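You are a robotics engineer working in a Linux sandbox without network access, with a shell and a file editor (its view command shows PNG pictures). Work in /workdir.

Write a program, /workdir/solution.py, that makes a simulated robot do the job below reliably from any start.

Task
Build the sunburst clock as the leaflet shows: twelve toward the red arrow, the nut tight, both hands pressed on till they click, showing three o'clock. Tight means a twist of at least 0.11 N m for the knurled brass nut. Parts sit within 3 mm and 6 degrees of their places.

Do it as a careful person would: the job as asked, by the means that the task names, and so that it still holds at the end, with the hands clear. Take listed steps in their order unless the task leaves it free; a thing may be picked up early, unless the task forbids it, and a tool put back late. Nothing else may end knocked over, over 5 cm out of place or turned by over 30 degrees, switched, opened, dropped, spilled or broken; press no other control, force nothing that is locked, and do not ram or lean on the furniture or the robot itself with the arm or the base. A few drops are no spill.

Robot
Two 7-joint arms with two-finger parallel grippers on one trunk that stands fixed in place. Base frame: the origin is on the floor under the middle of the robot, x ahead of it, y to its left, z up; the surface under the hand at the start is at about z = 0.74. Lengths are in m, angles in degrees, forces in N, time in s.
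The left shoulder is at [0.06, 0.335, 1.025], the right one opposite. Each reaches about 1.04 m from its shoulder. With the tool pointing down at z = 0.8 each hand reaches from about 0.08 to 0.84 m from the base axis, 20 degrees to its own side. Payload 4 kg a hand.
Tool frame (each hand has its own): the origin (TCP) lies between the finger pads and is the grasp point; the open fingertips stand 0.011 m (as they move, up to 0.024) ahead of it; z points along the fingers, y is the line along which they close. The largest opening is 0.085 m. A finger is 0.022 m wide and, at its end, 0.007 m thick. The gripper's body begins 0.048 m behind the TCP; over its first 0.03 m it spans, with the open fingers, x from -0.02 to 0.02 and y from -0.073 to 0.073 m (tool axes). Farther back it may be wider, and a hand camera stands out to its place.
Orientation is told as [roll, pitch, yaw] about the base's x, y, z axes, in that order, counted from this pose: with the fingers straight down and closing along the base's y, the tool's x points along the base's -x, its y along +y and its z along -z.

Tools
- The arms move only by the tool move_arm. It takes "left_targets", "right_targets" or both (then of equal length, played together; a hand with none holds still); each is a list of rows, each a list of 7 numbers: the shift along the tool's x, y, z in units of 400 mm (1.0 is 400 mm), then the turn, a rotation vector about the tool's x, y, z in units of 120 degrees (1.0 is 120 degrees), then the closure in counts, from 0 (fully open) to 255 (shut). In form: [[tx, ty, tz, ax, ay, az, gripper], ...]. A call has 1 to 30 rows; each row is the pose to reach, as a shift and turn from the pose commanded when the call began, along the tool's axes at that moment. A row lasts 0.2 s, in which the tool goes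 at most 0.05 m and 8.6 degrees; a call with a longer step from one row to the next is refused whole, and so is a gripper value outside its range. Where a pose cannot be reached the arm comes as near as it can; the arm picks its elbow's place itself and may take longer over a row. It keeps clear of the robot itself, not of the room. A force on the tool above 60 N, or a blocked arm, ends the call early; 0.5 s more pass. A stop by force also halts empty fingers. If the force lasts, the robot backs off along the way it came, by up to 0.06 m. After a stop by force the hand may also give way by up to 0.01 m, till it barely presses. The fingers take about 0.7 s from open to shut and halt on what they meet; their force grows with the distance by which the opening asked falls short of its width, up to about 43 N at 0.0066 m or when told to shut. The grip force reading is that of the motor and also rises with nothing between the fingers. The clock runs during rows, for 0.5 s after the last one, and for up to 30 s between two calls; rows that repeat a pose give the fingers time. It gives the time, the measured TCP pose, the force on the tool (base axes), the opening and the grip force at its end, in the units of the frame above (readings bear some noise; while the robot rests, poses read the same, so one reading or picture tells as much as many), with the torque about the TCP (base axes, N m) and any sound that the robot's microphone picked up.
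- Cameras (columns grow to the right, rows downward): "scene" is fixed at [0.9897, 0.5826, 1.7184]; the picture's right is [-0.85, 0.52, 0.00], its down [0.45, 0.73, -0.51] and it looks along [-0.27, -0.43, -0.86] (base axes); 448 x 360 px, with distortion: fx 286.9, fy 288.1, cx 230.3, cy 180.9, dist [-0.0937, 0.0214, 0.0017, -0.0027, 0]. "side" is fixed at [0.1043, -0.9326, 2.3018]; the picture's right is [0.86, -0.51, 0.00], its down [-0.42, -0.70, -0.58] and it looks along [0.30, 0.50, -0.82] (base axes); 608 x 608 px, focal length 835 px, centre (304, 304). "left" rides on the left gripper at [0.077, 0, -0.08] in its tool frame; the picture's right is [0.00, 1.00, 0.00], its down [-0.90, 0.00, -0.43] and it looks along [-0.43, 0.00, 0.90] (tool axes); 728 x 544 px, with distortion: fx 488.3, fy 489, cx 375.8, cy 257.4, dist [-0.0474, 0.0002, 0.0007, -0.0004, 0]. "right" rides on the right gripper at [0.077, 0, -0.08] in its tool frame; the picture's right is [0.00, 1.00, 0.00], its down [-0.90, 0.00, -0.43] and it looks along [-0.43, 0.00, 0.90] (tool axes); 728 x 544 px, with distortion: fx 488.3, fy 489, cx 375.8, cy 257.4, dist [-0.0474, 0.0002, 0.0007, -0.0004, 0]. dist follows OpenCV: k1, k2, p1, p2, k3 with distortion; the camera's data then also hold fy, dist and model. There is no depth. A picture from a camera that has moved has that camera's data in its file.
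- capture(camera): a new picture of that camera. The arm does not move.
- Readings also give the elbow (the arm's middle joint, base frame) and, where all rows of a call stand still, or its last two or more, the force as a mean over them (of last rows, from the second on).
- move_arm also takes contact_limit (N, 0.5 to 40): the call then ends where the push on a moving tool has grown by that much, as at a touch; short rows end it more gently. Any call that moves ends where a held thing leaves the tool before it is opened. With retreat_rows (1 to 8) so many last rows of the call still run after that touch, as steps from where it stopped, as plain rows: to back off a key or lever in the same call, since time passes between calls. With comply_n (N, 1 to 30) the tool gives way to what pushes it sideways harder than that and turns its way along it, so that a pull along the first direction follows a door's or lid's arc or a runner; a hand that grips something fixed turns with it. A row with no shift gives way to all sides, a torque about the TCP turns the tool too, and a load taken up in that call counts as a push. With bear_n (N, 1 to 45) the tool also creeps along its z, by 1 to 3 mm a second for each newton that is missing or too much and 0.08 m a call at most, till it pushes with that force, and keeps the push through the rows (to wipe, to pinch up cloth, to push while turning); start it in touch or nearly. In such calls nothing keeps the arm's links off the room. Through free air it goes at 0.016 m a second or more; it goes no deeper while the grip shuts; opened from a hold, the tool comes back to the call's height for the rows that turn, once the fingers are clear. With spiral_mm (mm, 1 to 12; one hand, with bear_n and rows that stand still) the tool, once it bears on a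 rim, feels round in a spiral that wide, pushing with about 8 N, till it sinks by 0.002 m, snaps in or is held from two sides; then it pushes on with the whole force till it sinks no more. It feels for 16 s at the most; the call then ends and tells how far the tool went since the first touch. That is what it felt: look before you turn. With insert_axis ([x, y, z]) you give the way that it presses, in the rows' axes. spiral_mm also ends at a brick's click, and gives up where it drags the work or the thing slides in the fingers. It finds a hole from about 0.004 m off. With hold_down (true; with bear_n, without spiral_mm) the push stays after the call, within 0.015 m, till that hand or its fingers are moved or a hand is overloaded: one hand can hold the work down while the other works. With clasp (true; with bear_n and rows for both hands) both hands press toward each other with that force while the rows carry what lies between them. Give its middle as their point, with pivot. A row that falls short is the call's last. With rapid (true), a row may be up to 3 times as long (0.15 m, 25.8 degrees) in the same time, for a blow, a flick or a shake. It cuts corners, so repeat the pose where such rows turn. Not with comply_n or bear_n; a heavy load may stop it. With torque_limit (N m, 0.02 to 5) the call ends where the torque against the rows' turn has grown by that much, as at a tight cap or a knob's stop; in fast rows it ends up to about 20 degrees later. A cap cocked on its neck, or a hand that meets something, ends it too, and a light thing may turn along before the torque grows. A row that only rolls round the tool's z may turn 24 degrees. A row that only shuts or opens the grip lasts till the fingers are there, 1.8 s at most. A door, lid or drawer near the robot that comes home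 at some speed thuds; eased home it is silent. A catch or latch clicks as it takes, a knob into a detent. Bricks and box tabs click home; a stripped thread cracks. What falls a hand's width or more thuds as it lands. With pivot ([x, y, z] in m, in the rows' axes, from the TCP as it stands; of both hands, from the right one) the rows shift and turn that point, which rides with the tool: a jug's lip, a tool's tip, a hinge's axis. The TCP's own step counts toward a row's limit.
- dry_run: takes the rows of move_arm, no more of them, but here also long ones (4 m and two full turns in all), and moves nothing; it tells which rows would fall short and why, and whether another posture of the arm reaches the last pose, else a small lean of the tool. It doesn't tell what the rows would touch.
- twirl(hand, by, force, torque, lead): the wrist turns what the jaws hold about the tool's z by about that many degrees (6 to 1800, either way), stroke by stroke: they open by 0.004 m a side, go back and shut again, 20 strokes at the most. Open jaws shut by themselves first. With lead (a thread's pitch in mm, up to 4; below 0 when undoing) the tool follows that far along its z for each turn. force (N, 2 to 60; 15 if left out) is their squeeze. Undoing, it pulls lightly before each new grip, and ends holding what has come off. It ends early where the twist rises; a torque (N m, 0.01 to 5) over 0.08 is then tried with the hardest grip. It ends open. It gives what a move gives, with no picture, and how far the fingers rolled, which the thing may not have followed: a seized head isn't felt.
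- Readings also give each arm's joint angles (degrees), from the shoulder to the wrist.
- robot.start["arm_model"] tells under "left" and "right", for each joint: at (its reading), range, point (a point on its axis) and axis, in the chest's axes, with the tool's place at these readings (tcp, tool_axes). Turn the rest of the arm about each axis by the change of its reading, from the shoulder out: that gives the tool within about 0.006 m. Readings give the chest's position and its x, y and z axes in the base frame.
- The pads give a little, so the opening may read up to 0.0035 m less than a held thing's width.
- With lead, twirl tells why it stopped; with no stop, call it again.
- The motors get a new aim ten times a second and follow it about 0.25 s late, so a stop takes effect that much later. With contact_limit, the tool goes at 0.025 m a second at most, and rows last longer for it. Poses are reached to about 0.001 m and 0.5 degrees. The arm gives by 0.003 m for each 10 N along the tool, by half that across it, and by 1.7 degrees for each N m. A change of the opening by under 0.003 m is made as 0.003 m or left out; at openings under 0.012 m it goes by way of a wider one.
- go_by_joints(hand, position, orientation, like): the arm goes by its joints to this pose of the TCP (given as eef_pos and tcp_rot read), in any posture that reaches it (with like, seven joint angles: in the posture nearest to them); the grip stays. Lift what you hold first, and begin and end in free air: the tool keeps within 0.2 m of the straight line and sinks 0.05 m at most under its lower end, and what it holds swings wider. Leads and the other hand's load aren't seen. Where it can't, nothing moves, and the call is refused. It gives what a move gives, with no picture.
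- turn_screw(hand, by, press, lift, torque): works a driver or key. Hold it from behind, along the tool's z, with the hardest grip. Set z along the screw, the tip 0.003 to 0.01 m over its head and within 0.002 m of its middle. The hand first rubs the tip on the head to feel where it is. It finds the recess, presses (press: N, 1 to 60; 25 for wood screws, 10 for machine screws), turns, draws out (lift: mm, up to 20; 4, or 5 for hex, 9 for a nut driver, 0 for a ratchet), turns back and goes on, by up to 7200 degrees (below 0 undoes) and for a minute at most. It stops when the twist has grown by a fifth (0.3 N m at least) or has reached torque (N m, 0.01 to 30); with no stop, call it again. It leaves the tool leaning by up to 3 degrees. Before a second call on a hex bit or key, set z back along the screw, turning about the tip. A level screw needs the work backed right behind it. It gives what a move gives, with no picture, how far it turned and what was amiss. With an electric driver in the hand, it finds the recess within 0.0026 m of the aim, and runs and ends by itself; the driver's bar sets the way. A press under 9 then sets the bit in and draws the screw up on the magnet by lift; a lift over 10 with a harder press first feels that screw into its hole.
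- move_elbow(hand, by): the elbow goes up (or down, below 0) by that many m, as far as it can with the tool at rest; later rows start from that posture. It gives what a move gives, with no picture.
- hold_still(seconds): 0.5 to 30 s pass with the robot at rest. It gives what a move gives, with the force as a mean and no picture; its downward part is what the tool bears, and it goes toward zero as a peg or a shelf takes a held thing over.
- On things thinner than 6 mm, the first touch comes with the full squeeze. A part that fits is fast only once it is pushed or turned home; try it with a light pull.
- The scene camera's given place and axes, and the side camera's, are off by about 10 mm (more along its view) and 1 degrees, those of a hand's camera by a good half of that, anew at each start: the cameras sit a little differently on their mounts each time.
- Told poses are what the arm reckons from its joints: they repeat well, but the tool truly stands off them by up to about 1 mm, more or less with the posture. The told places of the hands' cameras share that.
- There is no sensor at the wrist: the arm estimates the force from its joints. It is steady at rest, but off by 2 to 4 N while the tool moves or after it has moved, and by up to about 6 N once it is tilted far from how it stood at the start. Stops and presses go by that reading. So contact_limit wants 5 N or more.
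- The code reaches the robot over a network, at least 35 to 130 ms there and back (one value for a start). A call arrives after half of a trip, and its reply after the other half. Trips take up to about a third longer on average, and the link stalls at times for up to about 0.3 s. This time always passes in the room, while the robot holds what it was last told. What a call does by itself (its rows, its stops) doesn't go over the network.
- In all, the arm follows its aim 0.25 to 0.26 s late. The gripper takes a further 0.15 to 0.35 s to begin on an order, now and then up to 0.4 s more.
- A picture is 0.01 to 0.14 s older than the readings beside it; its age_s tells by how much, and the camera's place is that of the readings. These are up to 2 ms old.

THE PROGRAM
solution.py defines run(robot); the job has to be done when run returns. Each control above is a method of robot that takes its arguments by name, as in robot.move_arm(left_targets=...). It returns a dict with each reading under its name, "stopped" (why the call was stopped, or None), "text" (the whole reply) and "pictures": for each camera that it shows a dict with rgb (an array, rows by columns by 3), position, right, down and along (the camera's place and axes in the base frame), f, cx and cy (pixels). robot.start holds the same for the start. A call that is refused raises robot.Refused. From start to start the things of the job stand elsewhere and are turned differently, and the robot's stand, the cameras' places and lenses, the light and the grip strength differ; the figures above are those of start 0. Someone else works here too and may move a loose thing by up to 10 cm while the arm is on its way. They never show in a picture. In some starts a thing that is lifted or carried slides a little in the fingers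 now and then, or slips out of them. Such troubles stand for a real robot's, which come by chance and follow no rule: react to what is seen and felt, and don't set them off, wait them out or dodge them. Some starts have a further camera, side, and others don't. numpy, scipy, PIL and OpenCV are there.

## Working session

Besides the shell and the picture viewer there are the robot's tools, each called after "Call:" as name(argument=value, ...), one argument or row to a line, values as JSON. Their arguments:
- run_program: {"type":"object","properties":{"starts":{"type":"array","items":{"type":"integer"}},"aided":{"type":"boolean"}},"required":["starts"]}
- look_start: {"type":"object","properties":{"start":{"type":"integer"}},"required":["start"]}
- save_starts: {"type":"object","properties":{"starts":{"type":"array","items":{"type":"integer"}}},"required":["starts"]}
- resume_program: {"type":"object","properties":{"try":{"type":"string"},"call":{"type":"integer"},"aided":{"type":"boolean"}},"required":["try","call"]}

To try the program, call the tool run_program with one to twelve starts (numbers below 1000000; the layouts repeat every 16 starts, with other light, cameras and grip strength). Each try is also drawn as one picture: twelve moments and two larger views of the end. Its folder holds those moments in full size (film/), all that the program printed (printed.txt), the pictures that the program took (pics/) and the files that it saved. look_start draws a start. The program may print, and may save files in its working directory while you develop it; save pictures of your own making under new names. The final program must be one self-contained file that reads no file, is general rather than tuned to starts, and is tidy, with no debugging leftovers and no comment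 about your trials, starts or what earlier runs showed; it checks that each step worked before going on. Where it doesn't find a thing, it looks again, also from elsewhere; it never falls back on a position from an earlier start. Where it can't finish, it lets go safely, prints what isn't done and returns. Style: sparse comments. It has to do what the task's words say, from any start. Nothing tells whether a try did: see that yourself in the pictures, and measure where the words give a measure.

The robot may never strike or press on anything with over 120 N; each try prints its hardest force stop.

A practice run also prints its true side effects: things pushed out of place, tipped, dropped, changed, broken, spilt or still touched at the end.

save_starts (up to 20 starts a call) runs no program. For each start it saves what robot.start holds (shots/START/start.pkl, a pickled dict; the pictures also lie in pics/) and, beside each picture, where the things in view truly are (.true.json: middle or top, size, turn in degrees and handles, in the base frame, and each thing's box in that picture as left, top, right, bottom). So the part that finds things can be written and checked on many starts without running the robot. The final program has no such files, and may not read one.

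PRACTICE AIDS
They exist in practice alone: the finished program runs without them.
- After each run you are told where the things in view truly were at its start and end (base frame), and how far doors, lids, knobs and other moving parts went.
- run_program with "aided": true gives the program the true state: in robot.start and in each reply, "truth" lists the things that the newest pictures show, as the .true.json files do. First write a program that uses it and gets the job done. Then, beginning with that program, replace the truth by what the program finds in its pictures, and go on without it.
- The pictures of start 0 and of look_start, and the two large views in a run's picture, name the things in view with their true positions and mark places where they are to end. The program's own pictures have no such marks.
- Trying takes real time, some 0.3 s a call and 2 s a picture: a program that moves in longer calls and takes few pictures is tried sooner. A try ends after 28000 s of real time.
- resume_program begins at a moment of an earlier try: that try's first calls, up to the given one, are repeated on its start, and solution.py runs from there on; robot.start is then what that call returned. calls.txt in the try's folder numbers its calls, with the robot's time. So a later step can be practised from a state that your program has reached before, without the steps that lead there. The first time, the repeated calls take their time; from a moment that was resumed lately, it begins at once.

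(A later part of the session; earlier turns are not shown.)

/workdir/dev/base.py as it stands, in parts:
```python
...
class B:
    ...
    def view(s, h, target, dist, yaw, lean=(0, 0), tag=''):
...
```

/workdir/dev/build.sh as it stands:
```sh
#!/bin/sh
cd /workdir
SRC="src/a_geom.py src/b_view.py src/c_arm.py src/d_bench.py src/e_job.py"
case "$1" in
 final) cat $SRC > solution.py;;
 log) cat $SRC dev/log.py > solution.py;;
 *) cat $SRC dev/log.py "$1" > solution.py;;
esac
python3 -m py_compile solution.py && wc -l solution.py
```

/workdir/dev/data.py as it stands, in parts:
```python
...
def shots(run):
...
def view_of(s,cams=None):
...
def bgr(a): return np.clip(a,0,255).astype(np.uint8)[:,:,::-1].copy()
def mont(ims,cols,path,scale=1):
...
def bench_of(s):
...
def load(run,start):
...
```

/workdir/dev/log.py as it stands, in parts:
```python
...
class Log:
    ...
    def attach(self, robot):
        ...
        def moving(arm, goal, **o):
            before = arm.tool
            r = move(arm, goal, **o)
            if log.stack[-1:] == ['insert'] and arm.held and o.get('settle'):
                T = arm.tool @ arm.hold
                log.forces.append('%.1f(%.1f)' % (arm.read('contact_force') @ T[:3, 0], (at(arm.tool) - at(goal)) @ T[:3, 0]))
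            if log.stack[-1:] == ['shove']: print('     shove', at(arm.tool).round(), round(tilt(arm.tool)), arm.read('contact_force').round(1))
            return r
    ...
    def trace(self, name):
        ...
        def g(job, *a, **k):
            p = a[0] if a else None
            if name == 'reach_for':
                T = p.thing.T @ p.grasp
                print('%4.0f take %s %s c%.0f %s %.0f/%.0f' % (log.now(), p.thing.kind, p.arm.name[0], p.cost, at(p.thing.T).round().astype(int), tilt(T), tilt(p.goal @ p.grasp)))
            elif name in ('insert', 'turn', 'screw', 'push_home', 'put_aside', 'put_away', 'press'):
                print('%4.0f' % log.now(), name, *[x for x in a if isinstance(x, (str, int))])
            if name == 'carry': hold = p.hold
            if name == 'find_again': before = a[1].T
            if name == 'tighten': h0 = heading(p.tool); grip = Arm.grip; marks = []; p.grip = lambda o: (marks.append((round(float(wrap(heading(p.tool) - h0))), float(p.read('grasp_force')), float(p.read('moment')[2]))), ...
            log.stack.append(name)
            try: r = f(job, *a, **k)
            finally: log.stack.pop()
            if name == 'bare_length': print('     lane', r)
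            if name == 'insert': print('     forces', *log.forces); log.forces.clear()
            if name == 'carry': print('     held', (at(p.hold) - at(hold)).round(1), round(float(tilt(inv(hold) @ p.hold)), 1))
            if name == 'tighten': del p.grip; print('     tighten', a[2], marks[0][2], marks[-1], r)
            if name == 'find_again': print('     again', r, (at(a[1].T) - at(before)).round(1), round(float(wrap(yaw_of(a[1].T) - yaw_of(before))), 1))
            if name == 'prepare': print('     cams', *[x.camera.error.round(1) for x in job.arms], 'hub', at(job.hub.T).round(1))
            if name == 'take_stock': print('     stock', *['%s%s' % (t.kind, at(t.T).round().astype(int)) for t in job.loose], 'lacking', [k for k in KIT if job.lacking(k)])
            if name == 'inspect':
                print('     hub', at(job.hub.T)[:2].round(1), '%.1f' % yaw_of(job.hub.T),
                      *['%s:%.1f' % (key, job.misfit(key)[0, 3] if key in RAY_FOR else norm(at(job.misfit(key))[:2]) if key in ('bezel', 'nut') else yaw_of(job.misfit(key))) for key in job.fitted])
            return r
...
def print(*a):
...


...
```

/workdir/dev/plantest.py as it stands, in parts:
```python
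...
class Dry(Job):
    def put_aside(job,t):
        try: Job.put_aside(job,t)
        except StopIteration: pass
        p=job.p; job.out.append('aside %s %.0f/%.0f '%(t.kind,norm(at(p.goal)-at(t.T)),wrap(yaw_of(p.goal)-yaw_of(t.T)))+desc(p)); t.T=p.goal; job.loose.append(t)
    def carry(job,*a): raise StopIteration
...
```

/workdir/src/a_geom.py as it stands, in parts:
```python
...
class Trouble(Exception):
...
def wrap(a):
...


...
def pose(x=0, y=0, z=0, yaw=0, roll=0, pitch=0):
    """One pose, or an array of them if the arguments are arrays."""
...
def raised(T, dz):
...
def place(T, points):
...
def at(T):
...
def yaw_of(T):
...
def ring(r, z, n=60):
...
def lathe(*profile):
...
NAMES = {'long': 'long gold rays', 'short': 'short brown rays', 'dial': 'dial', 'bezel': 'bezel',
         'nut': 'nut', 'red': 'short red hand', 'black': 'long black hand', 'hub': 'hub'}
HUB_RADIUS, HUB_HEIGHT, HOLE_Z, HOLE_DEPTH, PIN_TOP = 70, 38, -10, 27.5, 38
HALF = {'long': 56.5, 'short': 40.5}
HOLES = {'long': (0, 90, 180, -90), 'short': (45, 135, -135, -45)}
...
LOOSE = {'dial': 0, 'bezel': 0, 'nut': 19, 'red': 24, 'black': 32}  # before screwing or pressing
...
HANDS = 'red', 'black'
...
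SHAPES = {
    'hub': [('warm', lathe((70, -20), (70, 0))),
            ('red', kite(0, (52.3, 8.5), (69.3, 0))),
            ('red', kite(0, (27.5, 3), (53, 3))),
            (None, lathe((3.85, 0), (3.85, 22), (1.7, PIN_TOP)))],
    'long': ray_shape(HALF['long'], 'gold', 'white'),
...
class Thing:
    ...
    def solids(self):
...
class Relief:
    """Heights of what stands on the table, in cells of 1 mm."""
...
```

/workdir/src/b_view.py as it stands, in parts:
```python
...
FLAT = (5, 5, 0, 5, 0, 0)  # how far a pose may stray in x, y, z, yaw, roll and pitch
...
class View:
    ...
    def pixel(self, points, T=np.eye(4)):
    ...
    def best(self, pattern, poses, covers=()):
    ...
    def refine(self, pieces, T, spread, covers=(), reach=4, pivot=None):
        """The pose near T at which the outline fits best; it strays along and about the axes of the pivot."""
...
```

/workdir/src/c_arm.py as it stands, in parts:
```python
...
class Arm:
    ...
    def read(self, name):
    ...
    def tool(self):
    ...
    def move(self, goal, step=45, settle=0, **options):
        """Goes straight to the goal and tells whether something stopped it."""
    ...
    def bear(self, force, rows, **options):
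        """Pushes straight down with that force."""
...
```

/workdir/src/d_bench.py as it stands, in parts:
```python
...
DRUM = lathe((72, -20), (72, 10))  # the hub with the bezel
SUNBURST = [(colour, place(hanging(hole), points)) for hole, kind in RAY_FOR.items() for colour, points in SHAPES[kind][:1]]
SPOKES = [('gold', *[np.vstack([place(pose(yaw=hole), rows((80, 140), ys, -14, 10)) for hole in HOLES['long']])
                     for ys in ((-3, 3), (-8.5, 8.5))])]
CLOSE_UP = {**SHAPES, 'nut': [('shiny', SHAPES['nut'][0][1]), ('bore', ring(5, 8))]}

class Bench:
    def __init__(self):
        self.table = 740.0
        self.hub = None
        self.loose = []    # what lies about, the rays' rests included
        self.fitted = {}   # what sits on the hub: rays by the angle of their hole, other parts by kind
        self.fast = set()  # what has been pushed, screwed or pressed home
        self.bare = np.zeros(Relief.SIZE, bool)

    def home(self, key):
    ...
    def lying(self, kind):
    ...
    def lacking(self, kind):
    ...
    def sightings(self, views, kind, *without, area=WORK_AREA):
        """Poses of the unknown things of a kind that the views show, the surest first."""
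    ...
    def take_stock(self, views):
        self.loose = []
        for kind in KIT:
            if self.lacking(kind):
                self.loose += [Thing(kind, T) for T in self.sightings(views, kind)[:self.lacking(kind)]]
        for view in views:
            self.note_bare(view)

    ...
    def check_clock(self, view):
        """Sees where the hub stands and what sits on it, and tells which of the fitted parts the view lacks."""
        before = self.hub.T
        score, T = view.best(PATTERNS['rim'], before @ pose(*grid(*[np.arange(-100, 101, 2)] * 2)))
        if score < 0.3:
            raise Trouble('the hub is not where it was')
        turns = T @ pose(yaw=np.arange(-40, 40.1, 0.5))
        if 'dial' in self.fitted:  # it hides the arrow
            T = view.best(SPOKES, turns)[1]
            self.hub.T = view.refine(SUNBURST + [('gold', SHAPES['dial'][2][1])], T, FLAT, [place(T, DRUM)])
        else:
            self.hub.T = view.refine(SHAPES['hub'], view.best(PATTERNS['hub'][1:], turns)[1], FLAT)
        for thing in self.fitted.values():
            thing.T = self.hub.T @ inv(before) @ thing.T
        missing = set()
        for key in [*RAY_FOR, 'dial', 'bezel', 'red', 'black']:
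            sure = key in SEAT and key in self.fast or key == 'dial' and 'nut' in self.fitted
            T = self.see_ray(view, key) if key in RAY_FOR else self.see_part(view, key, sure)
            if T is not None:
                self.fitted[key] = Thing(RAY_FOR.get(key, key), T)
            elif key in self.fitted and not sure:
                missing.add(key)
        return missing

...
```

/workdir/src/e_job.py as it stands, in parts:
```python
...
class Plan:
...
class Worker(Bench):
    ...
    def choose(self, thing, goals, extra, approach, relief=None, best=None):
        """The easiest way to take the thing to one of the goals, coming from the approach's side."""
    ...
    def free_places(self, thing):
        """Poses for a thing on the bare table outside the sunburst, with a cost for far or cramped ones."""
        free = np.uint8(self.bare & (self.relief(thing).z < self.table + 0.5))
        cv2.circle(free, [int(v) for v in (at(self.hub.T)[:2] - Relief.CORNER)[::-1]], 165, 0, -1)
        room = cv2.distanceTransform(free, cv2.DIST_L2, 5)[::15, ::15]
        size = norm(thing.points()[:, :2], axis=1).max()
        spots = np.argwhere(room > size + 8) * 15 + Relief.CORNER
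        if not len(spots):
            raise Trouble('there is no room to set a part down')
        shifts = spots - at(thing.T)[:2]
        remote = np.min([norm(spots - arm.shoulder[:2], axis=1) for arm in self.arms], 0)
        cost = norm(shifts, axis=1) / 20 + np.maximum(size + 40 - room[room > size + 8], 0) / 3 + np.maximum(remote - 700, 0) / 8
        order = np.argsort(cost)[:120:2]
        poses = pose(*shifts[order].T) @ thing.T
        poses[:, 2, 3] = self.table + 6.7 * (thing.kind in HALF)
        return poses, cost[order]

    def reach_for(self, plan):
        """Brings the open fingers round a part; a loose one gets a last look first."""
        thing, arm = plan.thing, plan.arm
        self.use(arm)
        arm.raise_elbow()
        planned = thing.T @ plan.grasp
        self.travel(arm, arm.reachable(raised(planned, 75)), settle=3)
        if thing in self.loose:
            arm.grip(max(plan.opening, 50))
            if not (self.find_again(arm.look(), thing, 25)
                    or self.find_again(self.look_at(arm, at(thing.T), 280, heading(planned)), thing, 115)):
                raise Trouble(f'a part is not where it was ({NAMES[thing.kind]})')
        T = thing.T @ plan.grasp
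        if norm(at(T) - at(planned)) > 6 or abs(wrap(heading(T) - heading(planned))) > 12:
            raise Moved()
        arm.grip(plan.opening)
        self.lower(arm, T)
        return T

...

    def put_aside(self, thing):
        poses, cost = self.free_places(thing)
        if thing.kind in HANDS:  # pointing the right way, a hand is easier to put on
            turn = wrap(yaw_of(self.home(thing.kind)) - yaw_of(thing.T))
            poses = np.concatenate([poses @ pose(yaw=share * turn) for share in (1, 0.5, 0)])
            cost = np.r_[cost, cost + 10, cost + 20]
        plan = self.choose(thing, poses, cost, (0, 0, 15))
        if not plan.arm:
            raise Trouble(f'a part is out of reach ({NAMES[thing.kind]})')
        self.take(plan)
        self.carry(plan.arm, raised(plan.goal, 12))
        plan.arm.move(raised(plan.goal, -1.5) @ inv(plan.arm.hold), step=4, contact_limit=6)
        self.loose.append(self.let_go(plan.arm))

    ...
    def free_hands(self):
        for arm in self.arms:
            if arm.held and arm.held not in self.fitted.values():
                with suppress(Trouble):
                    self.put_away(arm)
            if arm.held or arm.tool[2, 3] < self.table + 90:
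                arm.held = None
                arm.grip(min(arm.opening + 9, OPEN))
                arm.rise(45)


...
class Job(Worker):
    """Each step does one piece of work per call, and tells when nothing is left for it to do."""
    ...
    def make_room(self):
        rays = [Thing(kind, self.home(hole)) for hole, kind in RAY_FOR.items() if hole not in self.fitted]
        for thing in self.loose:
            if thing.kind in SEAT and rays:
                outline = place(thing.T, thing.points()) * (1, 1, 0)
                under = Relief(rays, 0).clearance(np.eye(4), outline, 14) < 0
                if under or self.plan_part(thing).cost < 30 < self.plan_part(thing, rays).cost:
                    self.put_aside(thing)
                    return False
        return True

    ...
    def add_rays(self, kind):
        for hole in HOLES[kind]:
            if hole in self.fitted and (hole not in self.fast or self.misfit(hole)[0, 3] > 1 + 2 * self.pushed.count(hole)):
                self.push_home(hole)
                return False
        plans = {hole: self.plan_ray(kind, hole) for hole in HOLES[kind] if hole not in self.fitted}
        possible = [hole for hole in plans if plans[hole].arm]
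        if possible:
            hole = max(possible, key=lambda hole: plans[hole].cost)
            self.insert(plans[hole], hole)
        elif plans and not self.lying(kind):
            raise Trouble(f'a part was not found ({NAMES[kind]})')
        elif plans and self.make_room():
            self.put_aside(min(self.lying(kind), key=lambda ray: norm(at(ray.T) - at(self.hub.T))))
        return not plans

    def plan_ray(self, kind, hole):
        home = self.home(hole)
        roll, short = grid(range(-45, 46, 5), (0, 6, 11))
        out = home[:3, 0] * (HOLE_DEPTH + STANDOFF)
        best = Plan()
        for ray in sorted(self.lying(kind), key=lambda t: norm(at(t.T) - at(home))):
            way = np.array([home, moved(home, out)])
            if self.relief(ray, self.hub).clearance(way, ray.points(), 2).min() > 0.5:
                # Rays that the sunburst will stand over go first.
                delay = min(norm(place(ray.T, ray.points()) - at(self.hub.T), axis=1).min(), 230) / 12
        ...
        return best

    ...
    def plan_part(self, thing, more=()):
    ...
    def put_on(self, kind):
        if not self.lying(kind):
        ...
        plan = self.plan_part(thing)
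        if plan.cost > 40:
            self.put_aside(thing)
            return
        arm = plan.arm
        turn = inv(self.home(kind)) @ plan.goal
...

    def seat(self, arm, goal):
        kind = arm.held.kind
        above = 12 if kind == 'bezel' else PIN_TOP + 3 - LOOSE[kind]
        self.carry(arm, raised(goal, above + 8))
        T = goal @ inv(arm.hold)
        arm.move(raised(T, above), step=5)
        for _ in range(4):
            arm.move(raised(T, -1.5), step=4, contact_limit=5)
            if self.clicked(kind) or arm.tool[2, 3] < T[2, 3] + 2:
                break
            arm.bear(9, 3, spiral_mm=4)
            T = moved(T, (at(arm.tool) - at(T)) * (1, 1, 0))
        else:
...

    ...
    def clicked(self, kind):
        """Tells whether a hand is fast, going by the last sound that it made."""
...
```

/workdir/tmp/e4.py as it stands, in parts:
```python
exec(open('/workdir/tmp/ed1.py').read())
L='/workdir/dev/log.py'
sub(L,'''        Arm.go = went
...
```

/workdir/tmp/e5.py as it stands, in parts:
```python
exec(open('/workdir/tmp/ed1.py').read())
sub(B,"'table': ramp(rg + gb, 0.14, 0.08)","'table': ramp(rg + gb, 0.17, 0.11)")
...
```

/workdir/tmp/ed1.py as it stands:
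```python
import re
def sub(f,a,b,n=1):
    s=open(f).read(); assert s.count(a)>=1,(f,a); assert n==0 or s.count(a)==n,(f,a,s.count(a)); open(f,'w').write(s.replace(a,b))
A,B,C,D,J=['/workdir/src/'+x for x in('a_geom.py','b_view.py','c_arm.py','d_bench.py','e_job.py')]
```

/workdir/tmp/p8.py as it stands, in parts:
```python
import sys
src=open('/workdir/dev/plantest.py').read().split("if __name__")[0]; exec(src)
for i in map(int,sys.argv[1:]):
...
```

```bash
cd /workdir; cp -r src tmp/src_031; cat > tmp/c7.py <<'E'
exec(open('/workdir/dev/data.py').read())
import re
BOSS=SHAPES['dial'][2:]
SLEEVE=[('white',ring(2.75,31))]
RED=[('red',lathe((7.2,23),(7.2,31)))]
R=[];Q=[];ims=[]
for p in sorted(glob.glob('runs/025_start*/shots.pkl')+glob.glob('runs/031_start*/shots.pkl')):
    run,st=re.findall(r'(\d+)_start(\d+)',p)[0]
    S,cams=load(run,st)
    for i,s in enumerate(S):
        if s['tag']=='inspect' and 'dial' in s['world']['fitted'] and 'black' not in s['world']['fitted'] and not (st=='125' and s['time']>690):
            v=view_of(s,cams); b=bench_of(s); b.check_clock(v); H=b.hub.T
            T1=v.refine(BOSS,H,(3,3,0,0,0,0)); T2=v.refine(SLEEVE,T1,(1,1,0,0,0,0),reach=1.5)
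            R.append(np.r_[(at(T1)-at(H))[:2],(at(T2)-at(T1))[:2]])
            if norm(R[-1][2:])>0.8:
                c=v.pixel(at(T2@pose(z=31))[None])[0]; x,y=int(c[0]),int(c[1]); im=cv2.resize(bgr(v.rgb)[y-12:y+12,x-12:x+12],None,fx=5,fy=5,interpolation=cv2.INTER_CUBIC)
                for u in (v.pixel(ring(2.75,31,16),T2)-(x-12,y-12)+0.5)*5-0.5: cv2.circle(im,(int(u[0]*16),int(u[1]*16)),14,(0,255,0),-1,cv2.LINE_AA,4)
                ims.append(im)
            if 'red' in b.fitted:
                T3=v.refine(RED,T1,(1,1,0,0,0,0),b.fitted['red'].solids()[:1]*0,reach=2); Q.append((at(T3)-at(T2))[:2])
R=np.array(R);Q=np.array(Q); print(len(R),R.mean(0),R.std(0),np.percentile(norm(R[:,2:],axis=1),(50,90,100))); print(len(Q),Q.mean(0),Q.std(0),norm(Q,axis=1).max())
mont(ims[:24],8,'tmp/c7.png')
E
python3 tmp/c7.py
```

```text
130 [ 0.36  0.16 -0.21 -0.25] [0.7  0.74 0.31 0.38] [0.55 0.84 1.28]
43 [ 0.07 -0.08] [0.13 0.28] 1.2790541769473938
```

View /workdir/tmp/c7.png

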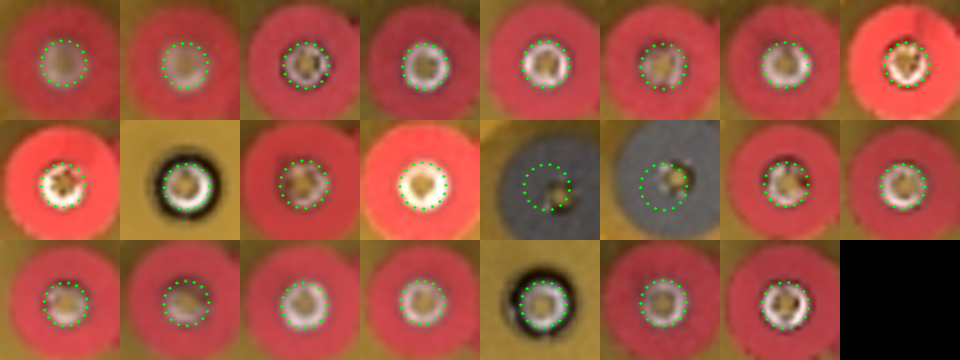

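```bash
cd /workdir; cat > tmp/e6.py <<'E'
exec(open('/workdir/tmp/ed1.py').read())
sub(D,"""            T = view.best(SPOKES, turns)[1]
            self.hub.T = view.refine(SUNBURST + [('gold', SHAPES['dial'][2][1])], T, FLAT, [place(T, DRUM)])
""","""            T = view.refine(SUNBURST, view.best(SPOKES, turns)[1], FLAT, [place(T, DRUM)])
            self.hub.T = view.refine(SHAPES['dial'][2:], T, (3, 3, 0, 0, 0, 0))
            if 'black' not in self.fitted:
                self.hub.T = view.refine(SLEEVE, self.hub.T, (1, 1, 0, 0, 0, 0), reach=1.5)
""")
sub(D,"""CLOSE_UP =""","""SLEEVE = [('white', ring(2.75, 31))]
CLOSE_UP =""")
sub(D,"""        self.bare = np.zeros(Relief.SIZE, bool)
""","""        self.ghosts = []   # what seemed to lie somewhere and was not there at a closer look
        self.bare = np.zeros(Relief.SIZE, bool)
""")
sub(D,"""                self.loose += [Thing(kind, T) for T in self.sightings(views, kind)[:self.lacking(kind)]]
""","""                poses = [T for T in self.sightings(views, kind)
                         if all(ghost.kind != kind or norm(at(ghost.T) - at(T)) > 15 for ghost in self.ghosts)]
                self.loose += [Thing(kind, T) for T in poses[:self.lacking(kind)]]
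""")
sub(J,"""                raise Trouble(f'a part is not where it was ({NAMES[thing.kind]})')
""","""                self.ghosts.append(thing)
                raise Trouble(f'a part is not where it was ({NAMES[thing.kind]})')
""")
sub(J,"""        shifts = spots - at(thing.T)[:2]
        remote = np.min([norm(spots - arm.shoulder[:2], axis=1) for arm in self.arms], 0)
        cost = norm(shifts, axis=1) / 20 + np.maximum(size + 40 - room[room > size + 8], 0) / 3 + np.maximum(remote - 700, 0) / 8
        order = np.argsort(cost)[:120:2]
        poses = pose(*shifts[order].T) @ thing.T
        poses[:, 2, 3] = self.table + 6.7 * (thing.kind in HALF)
        return poses, cost[order]
""","""        remote = np.min([norm(spots - arm.shoulder[:2], axis=1) for arm in self.arms], 0)
        cost = (sum(norm(spots - at(T)[:2], axis=1) for T in (thing.T, self.hub.T)) / 30 + np.maximum(remote - 700, 0) / 8
                + np.maximum(size + 40 - room[room > size + 8], 0) / 3)
        chosen = []
        for k in np.argsort(cost):
            if len(chosen) < 24 and all(norm(spots[k] - spots[chosen], axis=1) > 50):
                chosen.append(k)
        return pose(*spots[chosen].T, self.table + 6.7 * (thing.kind in HALF), yaw_of(thing.T)), cost[chosen]
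""")
sub(J,"""    def put_aside(self, thing):
        poses, cost = self.free_places(thing)
        if thing.kind in HANDS:  # pointing the right way, a hand is easier to put on
            turn = wrap(yaw_of(self.home(thing.kind)) - yaw_of(thing.T))
            poses = np.concatenate([poses @ pose(yaw=share * turn) for share in (1, 0.5, 0)])
            cost = np.r_[cost, cost + 10, cost + 20]
        plan = self.choose(thing, poses, cost, (0, 0, 15))
        if not plan.arm:
""","""    def put_aside(self, thing, key, onward):
        \"\"\"Moves a part that is meant for the key's place to where onward(thing) costs the least.\"\"\"
        start, relief, plan = thing.T, self.relief(thing), Plan()
        turn = wrap(yaw_of(self.home(key)) - yaw_of(start))
        for spot, cost in zip(*self.free_places(thing)):
            for T in spot @ pose(yaw=[turn, turn / 2, 0] if thing.kind in (*HALF, *HANDS) else [0]):
                cost_there = cost + 30 * (norm(at(T) - at(start)) < 40 and abs(wrap(yaw_of(T) - yaw_of(start))) < 20)
                way = self.choose(thing, T[None], np.array([cost_there]), (0, 0, 15), relief)
                if way.cost < plan.cost:
                    thing.T = T
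                    way.cost += min(onward(thing), 80)
                    thing.T = start
                    plan = min(plan, way, key=lambda plan: plan.cost)
        if not plan.arm:
""")
sub(J,"""            if arm.held or arm.tool[2, 3] < self.table + 90:
""","""            if arm.held or arm.tool[2, 3] < self.table + 125:
""")
sub(J,"""                if under or self.plan_part(thing).cost < 30 < self.plan_part(thing, rays).cost:
                    self.put_aside(thing)
""","""                if under or self.plan_part(thing).cost < 30 < self.plan_part(thing, rays).cost:
                    self.put_aside(thing, thing.kind, lambda part: self.plan_part(part, rays).cost)
""")
sub(J,"""        plans = {hole: self.plan_ray(kind, hole) for hole in HOLES[kind] if hole not in self.fitted}
""","""        plans = {hole: self.plan_ray(self.lying(kind), hole) for hole in HOLES[kind] if hole not in self.fitted}
""")
sub(J,"""            self.put_aside(min(self.lying(kind), key=lambda ray: norm(at(ray.T) - at(self.hub.T))))
        return not plans

    def plan_ray(self, kind, hole):
""","""            hole = next(iter(plans))
            nearest = min(self.lying(kind), key=lambda ray: norm(at(ray.T) - at(self.hub.T)))
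            self.put_aside(nearest, hole, lambda ray: self.plan_ray([ray], hole).cost)
        return not plans

    def plan_ray(self, rays, hole):
""")
sub(J,"for ray in sorted(self.lying(kind), key","for ray in sorted(rays, key")
sub(J,"""        if plan.cost > 40:
            self.put_aside(thing)
            return
""","""        if plan.cost > 40:
            self.put_aside(thing, kind, lambda part: self.plan_part(part).cost)
            return
""")
sub(J,"""        above = 12 if kind == 'bezel' else PIN_TOP + 3 - LOOSE[kind]
        self.carry(arm, raised(goal, above + 8))
        T = goal @ inv(arm.hold)
        arm.move(raised(T, above), step=5)
        for _ in range(4):
            arm.move(raised(T, -1.5), step=4, contact_limit=5)
            if self.clicked(kind) or arm.tool[2, 3] < T[2, 3] + 2:
                break
            arm.bear(9, 3, spiral_mm=4)
""","""        above = 12 if kind == 'bezel' else PIN_TOP + 2 - LOOSE[kind]
        self.carry(arm, raised(goal, above + 12))
        T = goal @ inv(arm.hold)
        for height in (8, 4, 0):  # each short descent takes out what the joints' friction left of the last
            arm.move(raised(T, above + height), step=5, settle=1)
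        for width in (2, 2, 4, 4):
            arm.move(raised(T, -1.5), step=4, contact_limit=5)
            if self.clicked(kind) or arm.tool[2, 3] < T[2, 3] + 2:
                break
            arm.bear(9, 3, spiral_mm=width)
""")
sub('/workdir/dev/log.py',"""            if log.stack[-1:] == ['shove']""","""            if log.stack[-1:] == ['seat'] and arm.held: log.forces.append('%.1f,%.1f,%.1f' % tuple(at(arm.tool) - at(goal)))
            if log.stack[-1:] == ['shove']""")
sub('/workdir/dev/log.py',"""            try: r = f(job, *a, **k)
            finally: log.stack.pop()
""","""            try: r = f(job, *a, **k)
            finally:
                log.stack.pop()
                if name == 'seat': print('     seat', *log.forces); log.forces.clear()
""")
sub('/workdir/dev/plantest.py',"""    def put_aside(job,t):
        try: Job.put_aside(job,t)""","""    def put_aside(job,t,*a):
        try: Job.put_aside(job,t,*a)""")
E
python3 tmp/e6.py && python3 dev/plantest.py 0 1 2 3 4 5 6 7 8 9 10 11 12 13 14 15 | cut -c1-400
```

```text
0 [695.   0.] aside black 136/-111 r24(0/0) 0:l14(20/25) 180:l15(0/0) -90:l19(5/16) 90:l19(0/0) 45:l35(20/10)s -135:r31(0/20) -45:r29(0/20) 135:r29(5/0) dial:l7(18/18)+0 bezel:r0(0/0) nut:l1(4/4) red:r4(4/4)+0 black:l4(4/4)+0 22s
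1 [695.  50.] 0:l23(15/21) 180:l21(0/0) -90:l20(5/11) 90:l19(0/0) 45:l27(0/20) -135:l30(10/0) -45:r31(0/15)s 135:r30(0/5)s dial:l0(0/0)+0 bezel:r0(0/0) nut:l0(0/0) red:r5(9/9)+0 black:r5(9/9)+0 14s
2 [695.  50.] aside bezel 54/0 r18(0/0) 0:l21(15/21) 180:l21(0/0) -90:l20(5/11) 90:l19(0/0) 45:l32(7/7)s -135:r31(0/20) -45:r29(5/20) 135:r29(0/5) dial:l2(9/9)+0 bezel:r0(0/0) nut:l0(0/0) red:r16(30/30)+0 black:r8(12/12)+0 15s
3 [695.   0.] aside black 268/-54 r27(0/0) 0:l23(20/25) 180:l21(0/0) -90:l21(5/16) 90:l19(0/0) -45:r28(5/11)s 45:l30(10/20) -135:r32(5/7)s 135:r32(0/0)s dial:l1(4/4)+0 bezel:r0(0/0) nut:l1(4/4) red:r8(15/15)+0 black:r4(4/4)+0 19s
4 [695. 150.] 180:l14(5/7) 0:l19(15/15) 90:l19(0/0) -90:l19(0/0) -45:r26(0/20) -135:l30(7/5) 45:l31(14/11)s 135:r31(0/15)s dial:l0(0/0)+0 bezel:r5(12/12) nut:l0(0/0) red:l3(0/0)+0 black:r12(22/22)+0 11s
5 [745.  50.] aside nut 124/0 l15(0/0) aside black 351/-21 r35(0/0) 0:l24(25/29) -90:l21(0/20) 180:l21(0/0) 90:l19(0/0) -45:r33(5/21)s 45:l33(11/16)s -135:r32(5/11)s 135:r31(0/10)s dial:l10(18/18)-75 bezel:r3(9/9) nut:l2(9/9) red:l6(9/9)+0 black:r7(15/15)+0 20s
6 [695. -50.] 0:r18(20/21) -90:l22(10/22) 180:l21(0/0) 90:l19(0/0) 45:l35(21/11) -135:r27(0/5) -45:r29(0/20) 135:r29(0/0) dial:l7(15/15)-105 bezel:r0(0/0) nut:l2(9/9) red:r3(0/0)+0 black:r3(0/0)+0 13s
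7 [695.  50.] 0:l19(15/21) 180:l21(0/0) -90:l20(5/11) 90:l19(0/0) 45:l29(10/20) -135:l31(11/5) 135:r29(0/20) -45:r29(0/20) dial:l2(9/9)+0 bezel:r0(0/0) nut:l0(0/0) red:r5(9/9)+0 aside black 116/-76 r21(12/12) black:r5(9/9)+0 17s
8 [695.  50.] aside red 80/166 l19(0/0) 0:l18(15/21) 180:l20(0/0) -90:l20(5/11) 90:l19(0/0) 45:l30(5/10)s -135:r30(11/21) 135:r29(0/20) -45:r31(0/15)s dial:l5(12/12)+0 bezel:r0(0/0) nut:l1(4/4) red:l3(0/0)+0 black:r6(9/9)+0 22s
9 [695.  50.] aside dial 86/0 l21(6/6) 0:l19(15/21) 180:l20(0/0) -90:l20(5/11) 90:l19(0/0) -45:r28(0/15)s 45:l29(5/20) -135:l30(0/0)s 135:r29(0/20) dial:l0(0/0)+0 bezel:r0(0/0) nut:l3(12/12) red:l3(0/0)+0 black:r5(9/9)+0 17s
10 [695. -50.] aside bezel 48/0 r11(0/0) 0:r23(21/21) -90:l22(10/22) 180:l21(0/0) 90:l19(0/0) 45:l29(20/15) -135:r31(0/20) -45:r29(0/20) 135:r29(0/0) dial:l10(22/22)-45 bezel:r0(0/0) nut:l6(18/18) red:r3(0/0)+0 black:r3(0/0)+0 13s
11 [745. 150.] 0:l25(20/22) 180:l22(0/10) -90:l20(0/10) 90:l19(0/0) -45:l34(10/22) 135:l31(5/0)s 45:l31(7/16)s -135:l33(16/5)s dial:l7(18/18)+0 bezel:r10(18/18) nut:l0(2/2) red:l3(2/2)+0 black:r13(22/22)+0 12s
12 [695.  50.] aside black 164/21 r24(0/0) 0:l18(15/21) 180:l20(0/0) -90:l20(5/11) 90:l19(0/0) 45:l30(10/20) -135:r31(0/20) -45:r31(0/15)s 135:r30(0/5)s dial:l4(12/12)+0 bezel:r0(0/0) nut:l6(18/18) red:l3(0/0)+0 black:l3(0/0)+0 19s
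13 [695.  50.] 0:l17(15/21) 180:l19(0/0) -90:l20(5/11) 90:l19(0/0) 45:l21(0/20) 135:r24(0/20) -135:l28(5/0) -45:r29(0/20) dial:l3(6/6)+0 bezel:r0(0/0) nut:l0(0/0) red:r6(9/9)+0 black:r6(9/9)+0 12s
14 [695. -50.] 0:r23(15/21) 180:l21(0/0) -90:r21(14/10) 90:l19(0/0) 45:r33(10/22)s -135:r31(5/20) -45:r30(0/10)s 135:r30(5/5)s dial:l2(9/9)+0 bezel:r0(0/0) nut:r1(4/4) red:r4(4/4)+0 black:r3(0/0)+0 15s
15 [695.   0.] aside bezel 102/0 r13(0/0) aside nut 168/0 l14(0/0) 0:l24(20/25) 180:l21(0/0) -90:l21(5/16) 90:l19(0/0) 45:l31(5/11)s -135:l30(7/5)s -45:r29(0/20) 135:r30(0/0)s dial:l1(4/4)+0 bezel:r0(0/0) nut:l1(4/4) red:l4(4/4)+0 black:r4(4/4)+0 19s
```

```bash
cd /workdir; dev/build.sh log
```

```text
1608 solution.py
```

Call:
run_program(
  starts=[139,141,146,132,131,134],
)

```text
start 139: the program ran to its end; ended at 773 s after 433 calls; force stops 0; side effects: none; picture: runs/034_start139/film.png
truly, at the start (base frame, m): long gold ray middle [0.623, 0.567, 0.758], turned -74.0 degrees; long gold ray middle [0.638, 0.517, 0.758], turned -74.0 degrees; long gold ray middle [0.652, 0.467, 0.758], turned -74.0 degrees; long gold ray middle [0.667, 0.417, 0.758], turned -74.0 degrees; short brown ray middle [0.614, -0.081, 0.758], turned -98.0 degrees; short brown ray middle [0.607, -0.133, 0.758], turned -98.0 degrees; short brown ray middle [0.6, -0.184, 0.758], turned -98.0 degrees; short brown ray middle [0.593, -0.236, 0.758], turned -98.0 degrees; clock dial middle [0.873, 0.335, 0.747], turned -147.0 degrees; plaited bezel middle [0.874, -0.142, 0.746], turned 70.0 degrees; knurled brass nut middle [0.583, 0.265, 0.744], turned -58.0 degrees; short red hand middle [0.686, 0.011, 0.744], turned -106.0 degrees; long black hand middle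 [0.758, -0.319, 0.744], turned -126.0 degrees; ray rest middle [0.601, -0.158, 0.749], turned -98.0 degrees; clock hub middle [0.745, 0.15, 0.778], turned -90.0 degrees; ray rest middle [0.643, 0.491, 0.749], turned -74.0 degrees
truly, at the end (base frame, m): long gold ray middle [0.746, 0.249, 0.764], turned -1.0 degrees; long gold ray middle [0.747, 0.051, 0.766], turned -178.0 degrees; long gold ray middle [0.647, 0.15, 0.765], turned 89.0 degrees; long gold ray middle [0.845, 0.151, 0.766], turned -89.0 degrees; short brown ray middle [0.805, 0.092, 0.765], turned -135.0 degrees; short brown ray middle [0.687, 0.208, 0.767], turned 46.0 degrees; short brown ray middle [0.687, 0.091, 0.765], turned 135.0 degrees; short brown ray middle [0.804, 0.209, 0.766], turned -45.0 degrees; clock dial middle [0.746, 0.151, 0.784], turned -90.0 degrees; plaited bezel middle [0.745, 0.15, 0.784], turned 89.0 degrees; knurled brass nut middle [0.746, 0.15, 0.795], turned -113.0 degrees; short red hand middle [0.746, 0.137, 0.805], turned -90.0 degrees; long black hand middle [0.767, 0.15, 0.813], turned -91.0 degrees; ray rest middle [0.642, 0.491, 0.749], turned -74.0 degrees
773 The clock is built.

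start 141: the program ran to its end; ended at 1258 s after 696 calls; force stops 0; side effects: none; picture: runs/034_start141/film.png
truly, at the start (base frame, m): long gold ray middle [0.621, 0.37, 0.758], turned -87.0 degrees; long gold ray middle [0.624, 0.318, 0.758], turned -87.0 degrees; long gold ray middle [0.627, 0.266, 0.758], turned -87.0 degrees; long gold ray middle [0.63, 0.214, 0.758], turned -87.0 degrees; short brown ray middle [0.579, -0.062, 0.758], turned -80.0 degrees; short brown ray middle [0.588, -0.113, 0.758], turned -80.0 degrees; short brown ray middle [0.597, -0.165, 0.758], turned -80.0 degrees; short brown ray middle [0.606, -0.216, 0.758], turned -80.0 degrees; clock dial middle [0.789, 0.215, 0.747], turned 122.0 degrees; plaited bezel middle [0.788, -0.199, 0.746], turned -150.0 degrees; knurled brass nut middle [0.575, 0.469, 0.744], turned 101.0 degrees; short red hand middle [0.673, -0.463, 0.744], turned 35.0 degrees; long black hand middle [0.8, -0.358, 0.744], turned -26.0 degrees; ray rest middle [0.623, 0.292, 0.749], turned -87.0 degrees; clock hub middle [0.695, 0.05, 0.778], turned -90.0 degrees; ray rest middle [0.59, -0.14, 0.749], turned -80.0 degrees
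truly, at the end (base frame, m): long gold ray middle [0.576, 0.108, 0.747], turned 63.0 degrees; long gold ray middle [0.766, -0.002, 0.778], turned -117.0 degrees; long gold ray middle [0.633, -0.049, 0.776], turned 156.0 degrees; long gold ray middle [0.725, 0.137, 0.777], turned -25.0 degrees; short brown ray middle [0.76, 0.071, 0.777], turned -72.0 degrees; short brown ray middle [0.6, 0.018, 0.779], turned 110.0 degrees; short brown ray middle [0.654, 0.123, 0.778], turned 17.0 degrees; short brown ray middle [0.705, -0.037, 0.777], turned -164.0 degrees; clock dial middle [0.679, 0.044, 0.796], turned -27.0 degrees; plaited bezel middle [0.717, 0.048, 0.797], turned -107.0 degrees; knurled brass nut middle [0.679, 0.044, 0.807], turned 114.0 degrees; short red hand middle [0.69, 0.038, 0.817], turned -27.0 degrees; long black hand middle [0.723, 0.038, 0.798], turned -128.0 degrees; ray rest middle [0.622, 0.291, 0.749], turned -87.0 degrees
465 Trying again: the grip missed (nut)
788 Trying again: the grip missed (long black hand)
901 Trying again: the grip missed (long black hand)
1017 Trying again: the grip missed (long black hand)
1149 Trying again: a hand did not click (long black hand)
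1251 Stopped: the grip missed (long black hand)
1258 Not done: long gold rays: not in place; short brown rays: not in place; dial: turned wrong; short red hand: turned wrong; long black hand: not home

start 146: the program ran to its end; ended at 821 s after 450 calls; force stops 0; side effects: none; picture: runs/034_start146/film.png
truly, at the start (base frame, m): long gold ray middle [0.565, 0.404, 0.758], turned -57.0 degrees; long gold ray middle [0.594, 0.36, 0.758], turned -57.0 degrees; long gold ray middle [0.622, 0.316, 0.758], turned -57.0 degrees; long gold ray middle [0.65, 0.273, 0.758], turned -57.0 degrees; short brown ray middle [0.566, -0.215, 0.758], turned -95.0 degrees; short brown ray middle [0.561, -0.266, 0.758], turned -95.0 degrees; short brown ray middle [0.557, -0.318, 0.758], turned -95.0 degrees; short brown ray middle [0.552, -0.37, 0.758], turned -95.0 degrees; clock dial middle [0.822, 0.374, 0.747], turned -77.0 degrees; plaited bezel middle [0.716, -0.146, 0.746], turned 20.0 degrees; knurled brass nut middle [0.639, 0.492, 0.744], turned -169.0 degrees; short red hand middle [0.878, -0.012, 0.744], turned -45.0 degrees; long black hand middle [0.76, -0.282, 0.744], turned 106.0 degrees; ray rest middle [0.556, -0.292, 0.749], turned -95.0 degrees; ray rest middle [0.606, 0.337, 0.749], turned -57.0 degrees; clock hub middle [0.695, 0.05, 0.778], turned -90.0 degrees
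truly, at the end (base frame, m): long gold ray middle [0.695, 0.149, 0.764], turned 0.0 degrees; long gold ray middle [0.597, 0.049, 0.765], turned 91.0 degrees; long gold ray middle [0.696, -0.049, 0.766], turned 178.0 degrees; long gold ray middle [0.795, 0.051, 0.766], turned -88.0 degrees; short brown ray middle [0.755, 0.109, 0.766], turned -46.0 degrees; short brown ray middle [0.638, 0.109, 0.767], turned 45.0 degrees; short brown ray middle [0.638, -0.009, 0.765], turned 138.0 degrees; short brown ray middle [0.755, -0.008, 0.765], turned -134.0 degrees; clock dial middle [0.695, 0.051, 0.784], turned -89.0 degrees; plaited bezel middle [0.696, 0.05, 0.784], turned 16.0 degrees; knurled brass nut middle [0.696, 0.05, 0.795], turned 145.0 degrees; short red hand middle [0.696, 0.037, 0.805], turned -89.0 degrees; long black hand middle [0.717, 0.05, 0.813], turned -89.0 degrees; ray rest middle [0.556, -0.292, 0.749], turned -95.0 degrees; ray rest middle [0.605, 0.335, 0.749], turned -57.0 degrees
821 The clock is built.

start 132: the program ran to its end; ended at 900 s after 475 calls; force stops 0; side effects: none; picture: runs/034_start132/film.png
truly, at the start (base frame, m): long gold ray middle [0.601, 0.449, 0.758], turned -83.0 degrees; long gold ray middle [0.607, 0.397, 0.758], turned -83.0 degrees; long gold ray middle [0.613, 0.345, 0.758], turned -83.0 degrees; long gold ray middle [0.619, 0.294, 0.758], turned -83.0 degrees; short brown ray middle [0.639, -0.096, 0.758], turned -90.0 degrees; short brown ray middle [0.64, -0.148, 0.758], turned -90.0 degrees; short brown ray middle [0.64, -0.2, 0.758], turned -90.0 degrees; short brown ray middle [0.641, -0.252, 0.758], turned -90.0 degrees; clock dial middle [0.77, 0.407, 0.747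], turned -146.0 degrees; plaited bezel middle [0.795, -0.12, 0.746], turned 36.0 degrees; knurled brass nut middle [0.501, 0.431, 0.744], turned 129.0 degrees; short red hand middle [0.576, 0.097, 0.744], turned -15.0 degrees; long black hand middle [0.767, -0.309, 0.744], turned -1.0 degrees; ray rest middle [0.607, 0.371, 0.749], turned -83.0 degrees; ray rest middle [0.638, -0.174, 0.749], turned -90.0 degrees; clock hub middle [0.695, 0.15, 0.778], turned -90.0 degrees
truly, at the end (base frame, m): long gold ray middle [0.695, 0.249, 0.764], turned 0.0 degrees; long gold ray middle [0.696, 0.05, 0.766], turned -179.0 degrees; long gold ray middle [0.597, 0.148, 0.765], turned 91.0 degrees; long gold ray middle [0.795, 0.15, 0.766], turned -88.0 degrees; short brown ray middle [0.755, 0.09, 0.765], turned -135.0 degrees; short brown ray middle [0.636, 0.089, 0.765], turned 136.0 degrees; short brown ray middle [0.755, 0.208, 0.766], turned -46.0 degrees; short brown ray middle [0.634, 0.209, 0.766], turned 49.0 degrees; clock dial middle [0.695, 0.149, 0.784], turned -81.0 degrees; plaited bezel middle [0.696, 0.149, 0.784], turned 76.0 degrees; knurled brass nut middle [0.696, 0.149, 0.795], turned 106.0 degrees; short red hand middle [0.696, 0.136, 0.805], turned -90.0 degrees; long black hand middle [0.717, 0.148, 0.813], turned -92.0 degrees; ray rest middle [0.607, 0.372, 0.749], turned -83.0 degrees
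780 Trying again: the grip missed (long black hand)
900 Not done: dial: turned wrong

start 131: the program ran to its end; ended at 790 s after 444 calls; force stops 0; side effects: none; picture: runs/034_start131/film.png
truly, at the start (base frame, m): long gold ray middle [0.558, 0.358, 0.758], turned -92.0 degrees; long gold ray middle [0.557, 0.306, 0.758], turned -92.0 degrees; long gold ray middle [0.555, 0.254, 0.758], turned -92.0 degrees; long gold ray middle [0.554, 0.203, 0.758], turned -92.0 degrees; short brown ray middle [0.545, -0.177, 0.758], turned -83.0 degrees; short brown ray middle [0.551, -0.228, 0.758], turned -83.0 degrees; short brown ray middle [0.558, -0.28, 0.758], turned -83.0 degrees; short brown ray middle [0.565, -0.332, 0.758], turned -83.0 degrees; clock dial middle [0.784, 0.206, 0.747], turned -74.0 degrees; plaited bezel middle [0.707, -0.281, 0.746], turned -178.0 degrees; knurled brass nut middle [0.669, 0.306, 0.744], turned -82.0 degrees; short red hand middle [0.867, -0.345, 0.744], turned -64.0 degrees; long black hand middle [0.719, -0.155, 0.744], turned -36.0 degrees; ray rest middle [0.554, 0.281, 0.749], turned -92.0 degrees; ray rest middle [0.552, -0.255, 0.749], turned -83.0 degrees; clock hub middle [0.695, 0.0, 0.778], turned -90.0 degrees
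truly, at the end (base frame, m): long gold ray middle [0.696, 0.1, 0.764], turned -1.0 degrees; long gold ray middle [0.597, 0.0, 0.765], turned 90.0 degrees; long gold ray middle [0.697, -0.098, 0.766], turned -178.0 degrees; long gold ray middle [0.795, 0.001, 0.766], turned -88.0 degrees; short brown ray middle [0.755, 0.059, 0.766], turned -44.0 degrees; short brown ray middle [0.638, -0.058, 0.765], turned 138.0 degrees; short brown ray middle [0.755, -0.058, 0.765], turned -135.0 degrees; short brown ray middle [0.638, 0.06, 0.767], turned 44.0 degrees; clock dial middle [0.696, 0.001, 0.784], turned -91.0 degrees; plaited bezel middle [0.697, 0.001, 0.784], turned -121.0 degrees; knurled brass nut middle [0.696, 0.001, 0.795], turned -53.0 degrees; short red hand middle [0.696, -0.013, 0.805], turned -89.0 degrees; long black hand middle [0.717, 0.001, 0.813], turned -90.0 degrees; ray rest middle [0.553, 0.28, 0.749], turned -92.0 degrees; ray rest middle [0.552, -0.253, 0.749], turned -83.0 degrees
790 The clock is built.

start 134: the program ran to its end; ended at 767 s after 430 calls; force stops 0; side effects: none; picture: runs/034_start134/film.png
truly, at the start (base frame, m): long gold ray middle [0.673, 0.285, 0.758], turned -92.0 degrees; long gold ray middle [0.671, 0.233, 0.758], turned -92.0 degrees; long gold ray middle [0.669, 0.181, 0.758], turned -92.0 degrees; long gold ray middle [0.666, 0.129, 0.758], turned -92.0 degrees; short brown ray middle [0.581, -0.283, 0.758], turned -89.0 degrees; short brown ray middle [0.582, -0.335, 0.758], turned -89.0 degrees; short brown ray middle [0.583, -0.387, 0.758], turned -89.0 degrees; short brown ray middle [0.583, -0.439, 0.758], turned -89.0 degrees; clock dial middle [0.827, 0.138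, 0.747], turned 123.0 degrees; plaited bezel middle [0.796, -0.231, 0.746], turned -173.0 degrees; knurled brass nut middle [0.597, 0.349, 0.744], turned -53.0 degrees; short red hand middle [0.567, -0.186, 0.744], turned 157.0 degrees; long black hand middle [0.671, -0.442, 0.744], turned -156.0 degrees; ray rest middle [0.58, -0.361, 0.749], turned -89.0 degrees; ray rest middle [0.667, 0.207, 0.749], turned -92.0 degrees
truly, at the end (base frame, m): long gold ray middle [0.695, 0.048, 0.764], turned 2.0 degrees; long gold ray middle [0.597, -0.052, 0.765], turned 93.0 degrees; long gold ray middle [0.695, -0.149, 0.766], turned 179.0 degrees; long gold ray middle [0.795, -0.051, 0.766], turned -92.0 degrees; short brown ray middle [0.755, 0.008, 0.766], turned -47.0 degrees; short brown ray middle [0.636, -0.109, 0.765], turned 132.0 degrees; short brown ray middle [0.755, -0.109, 0.765], turned -133.0 degrees; short brown ray middle [0.637, 0.008, 0.767], turned 47.0 degrees; clock dial middle [0.695, -0.05, 0.784], turned -88.0 degrees; plaited bezel middle [0.696, -0.051, 0.784], turned -117.0 degrees; knurled brass nut middle [0.696, -0.05, 0.795], turned -49.0 degrees; short red hand middle [0.695, -0.063, 0.805], turned -91.0 degrees; long black hand middle [0.717, -0.05, 0.813], turned -88.0 degrees; ray rest middle [0.578, -0.36, 0.749], turned -89.0 degrees
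767 The clock is built.
```

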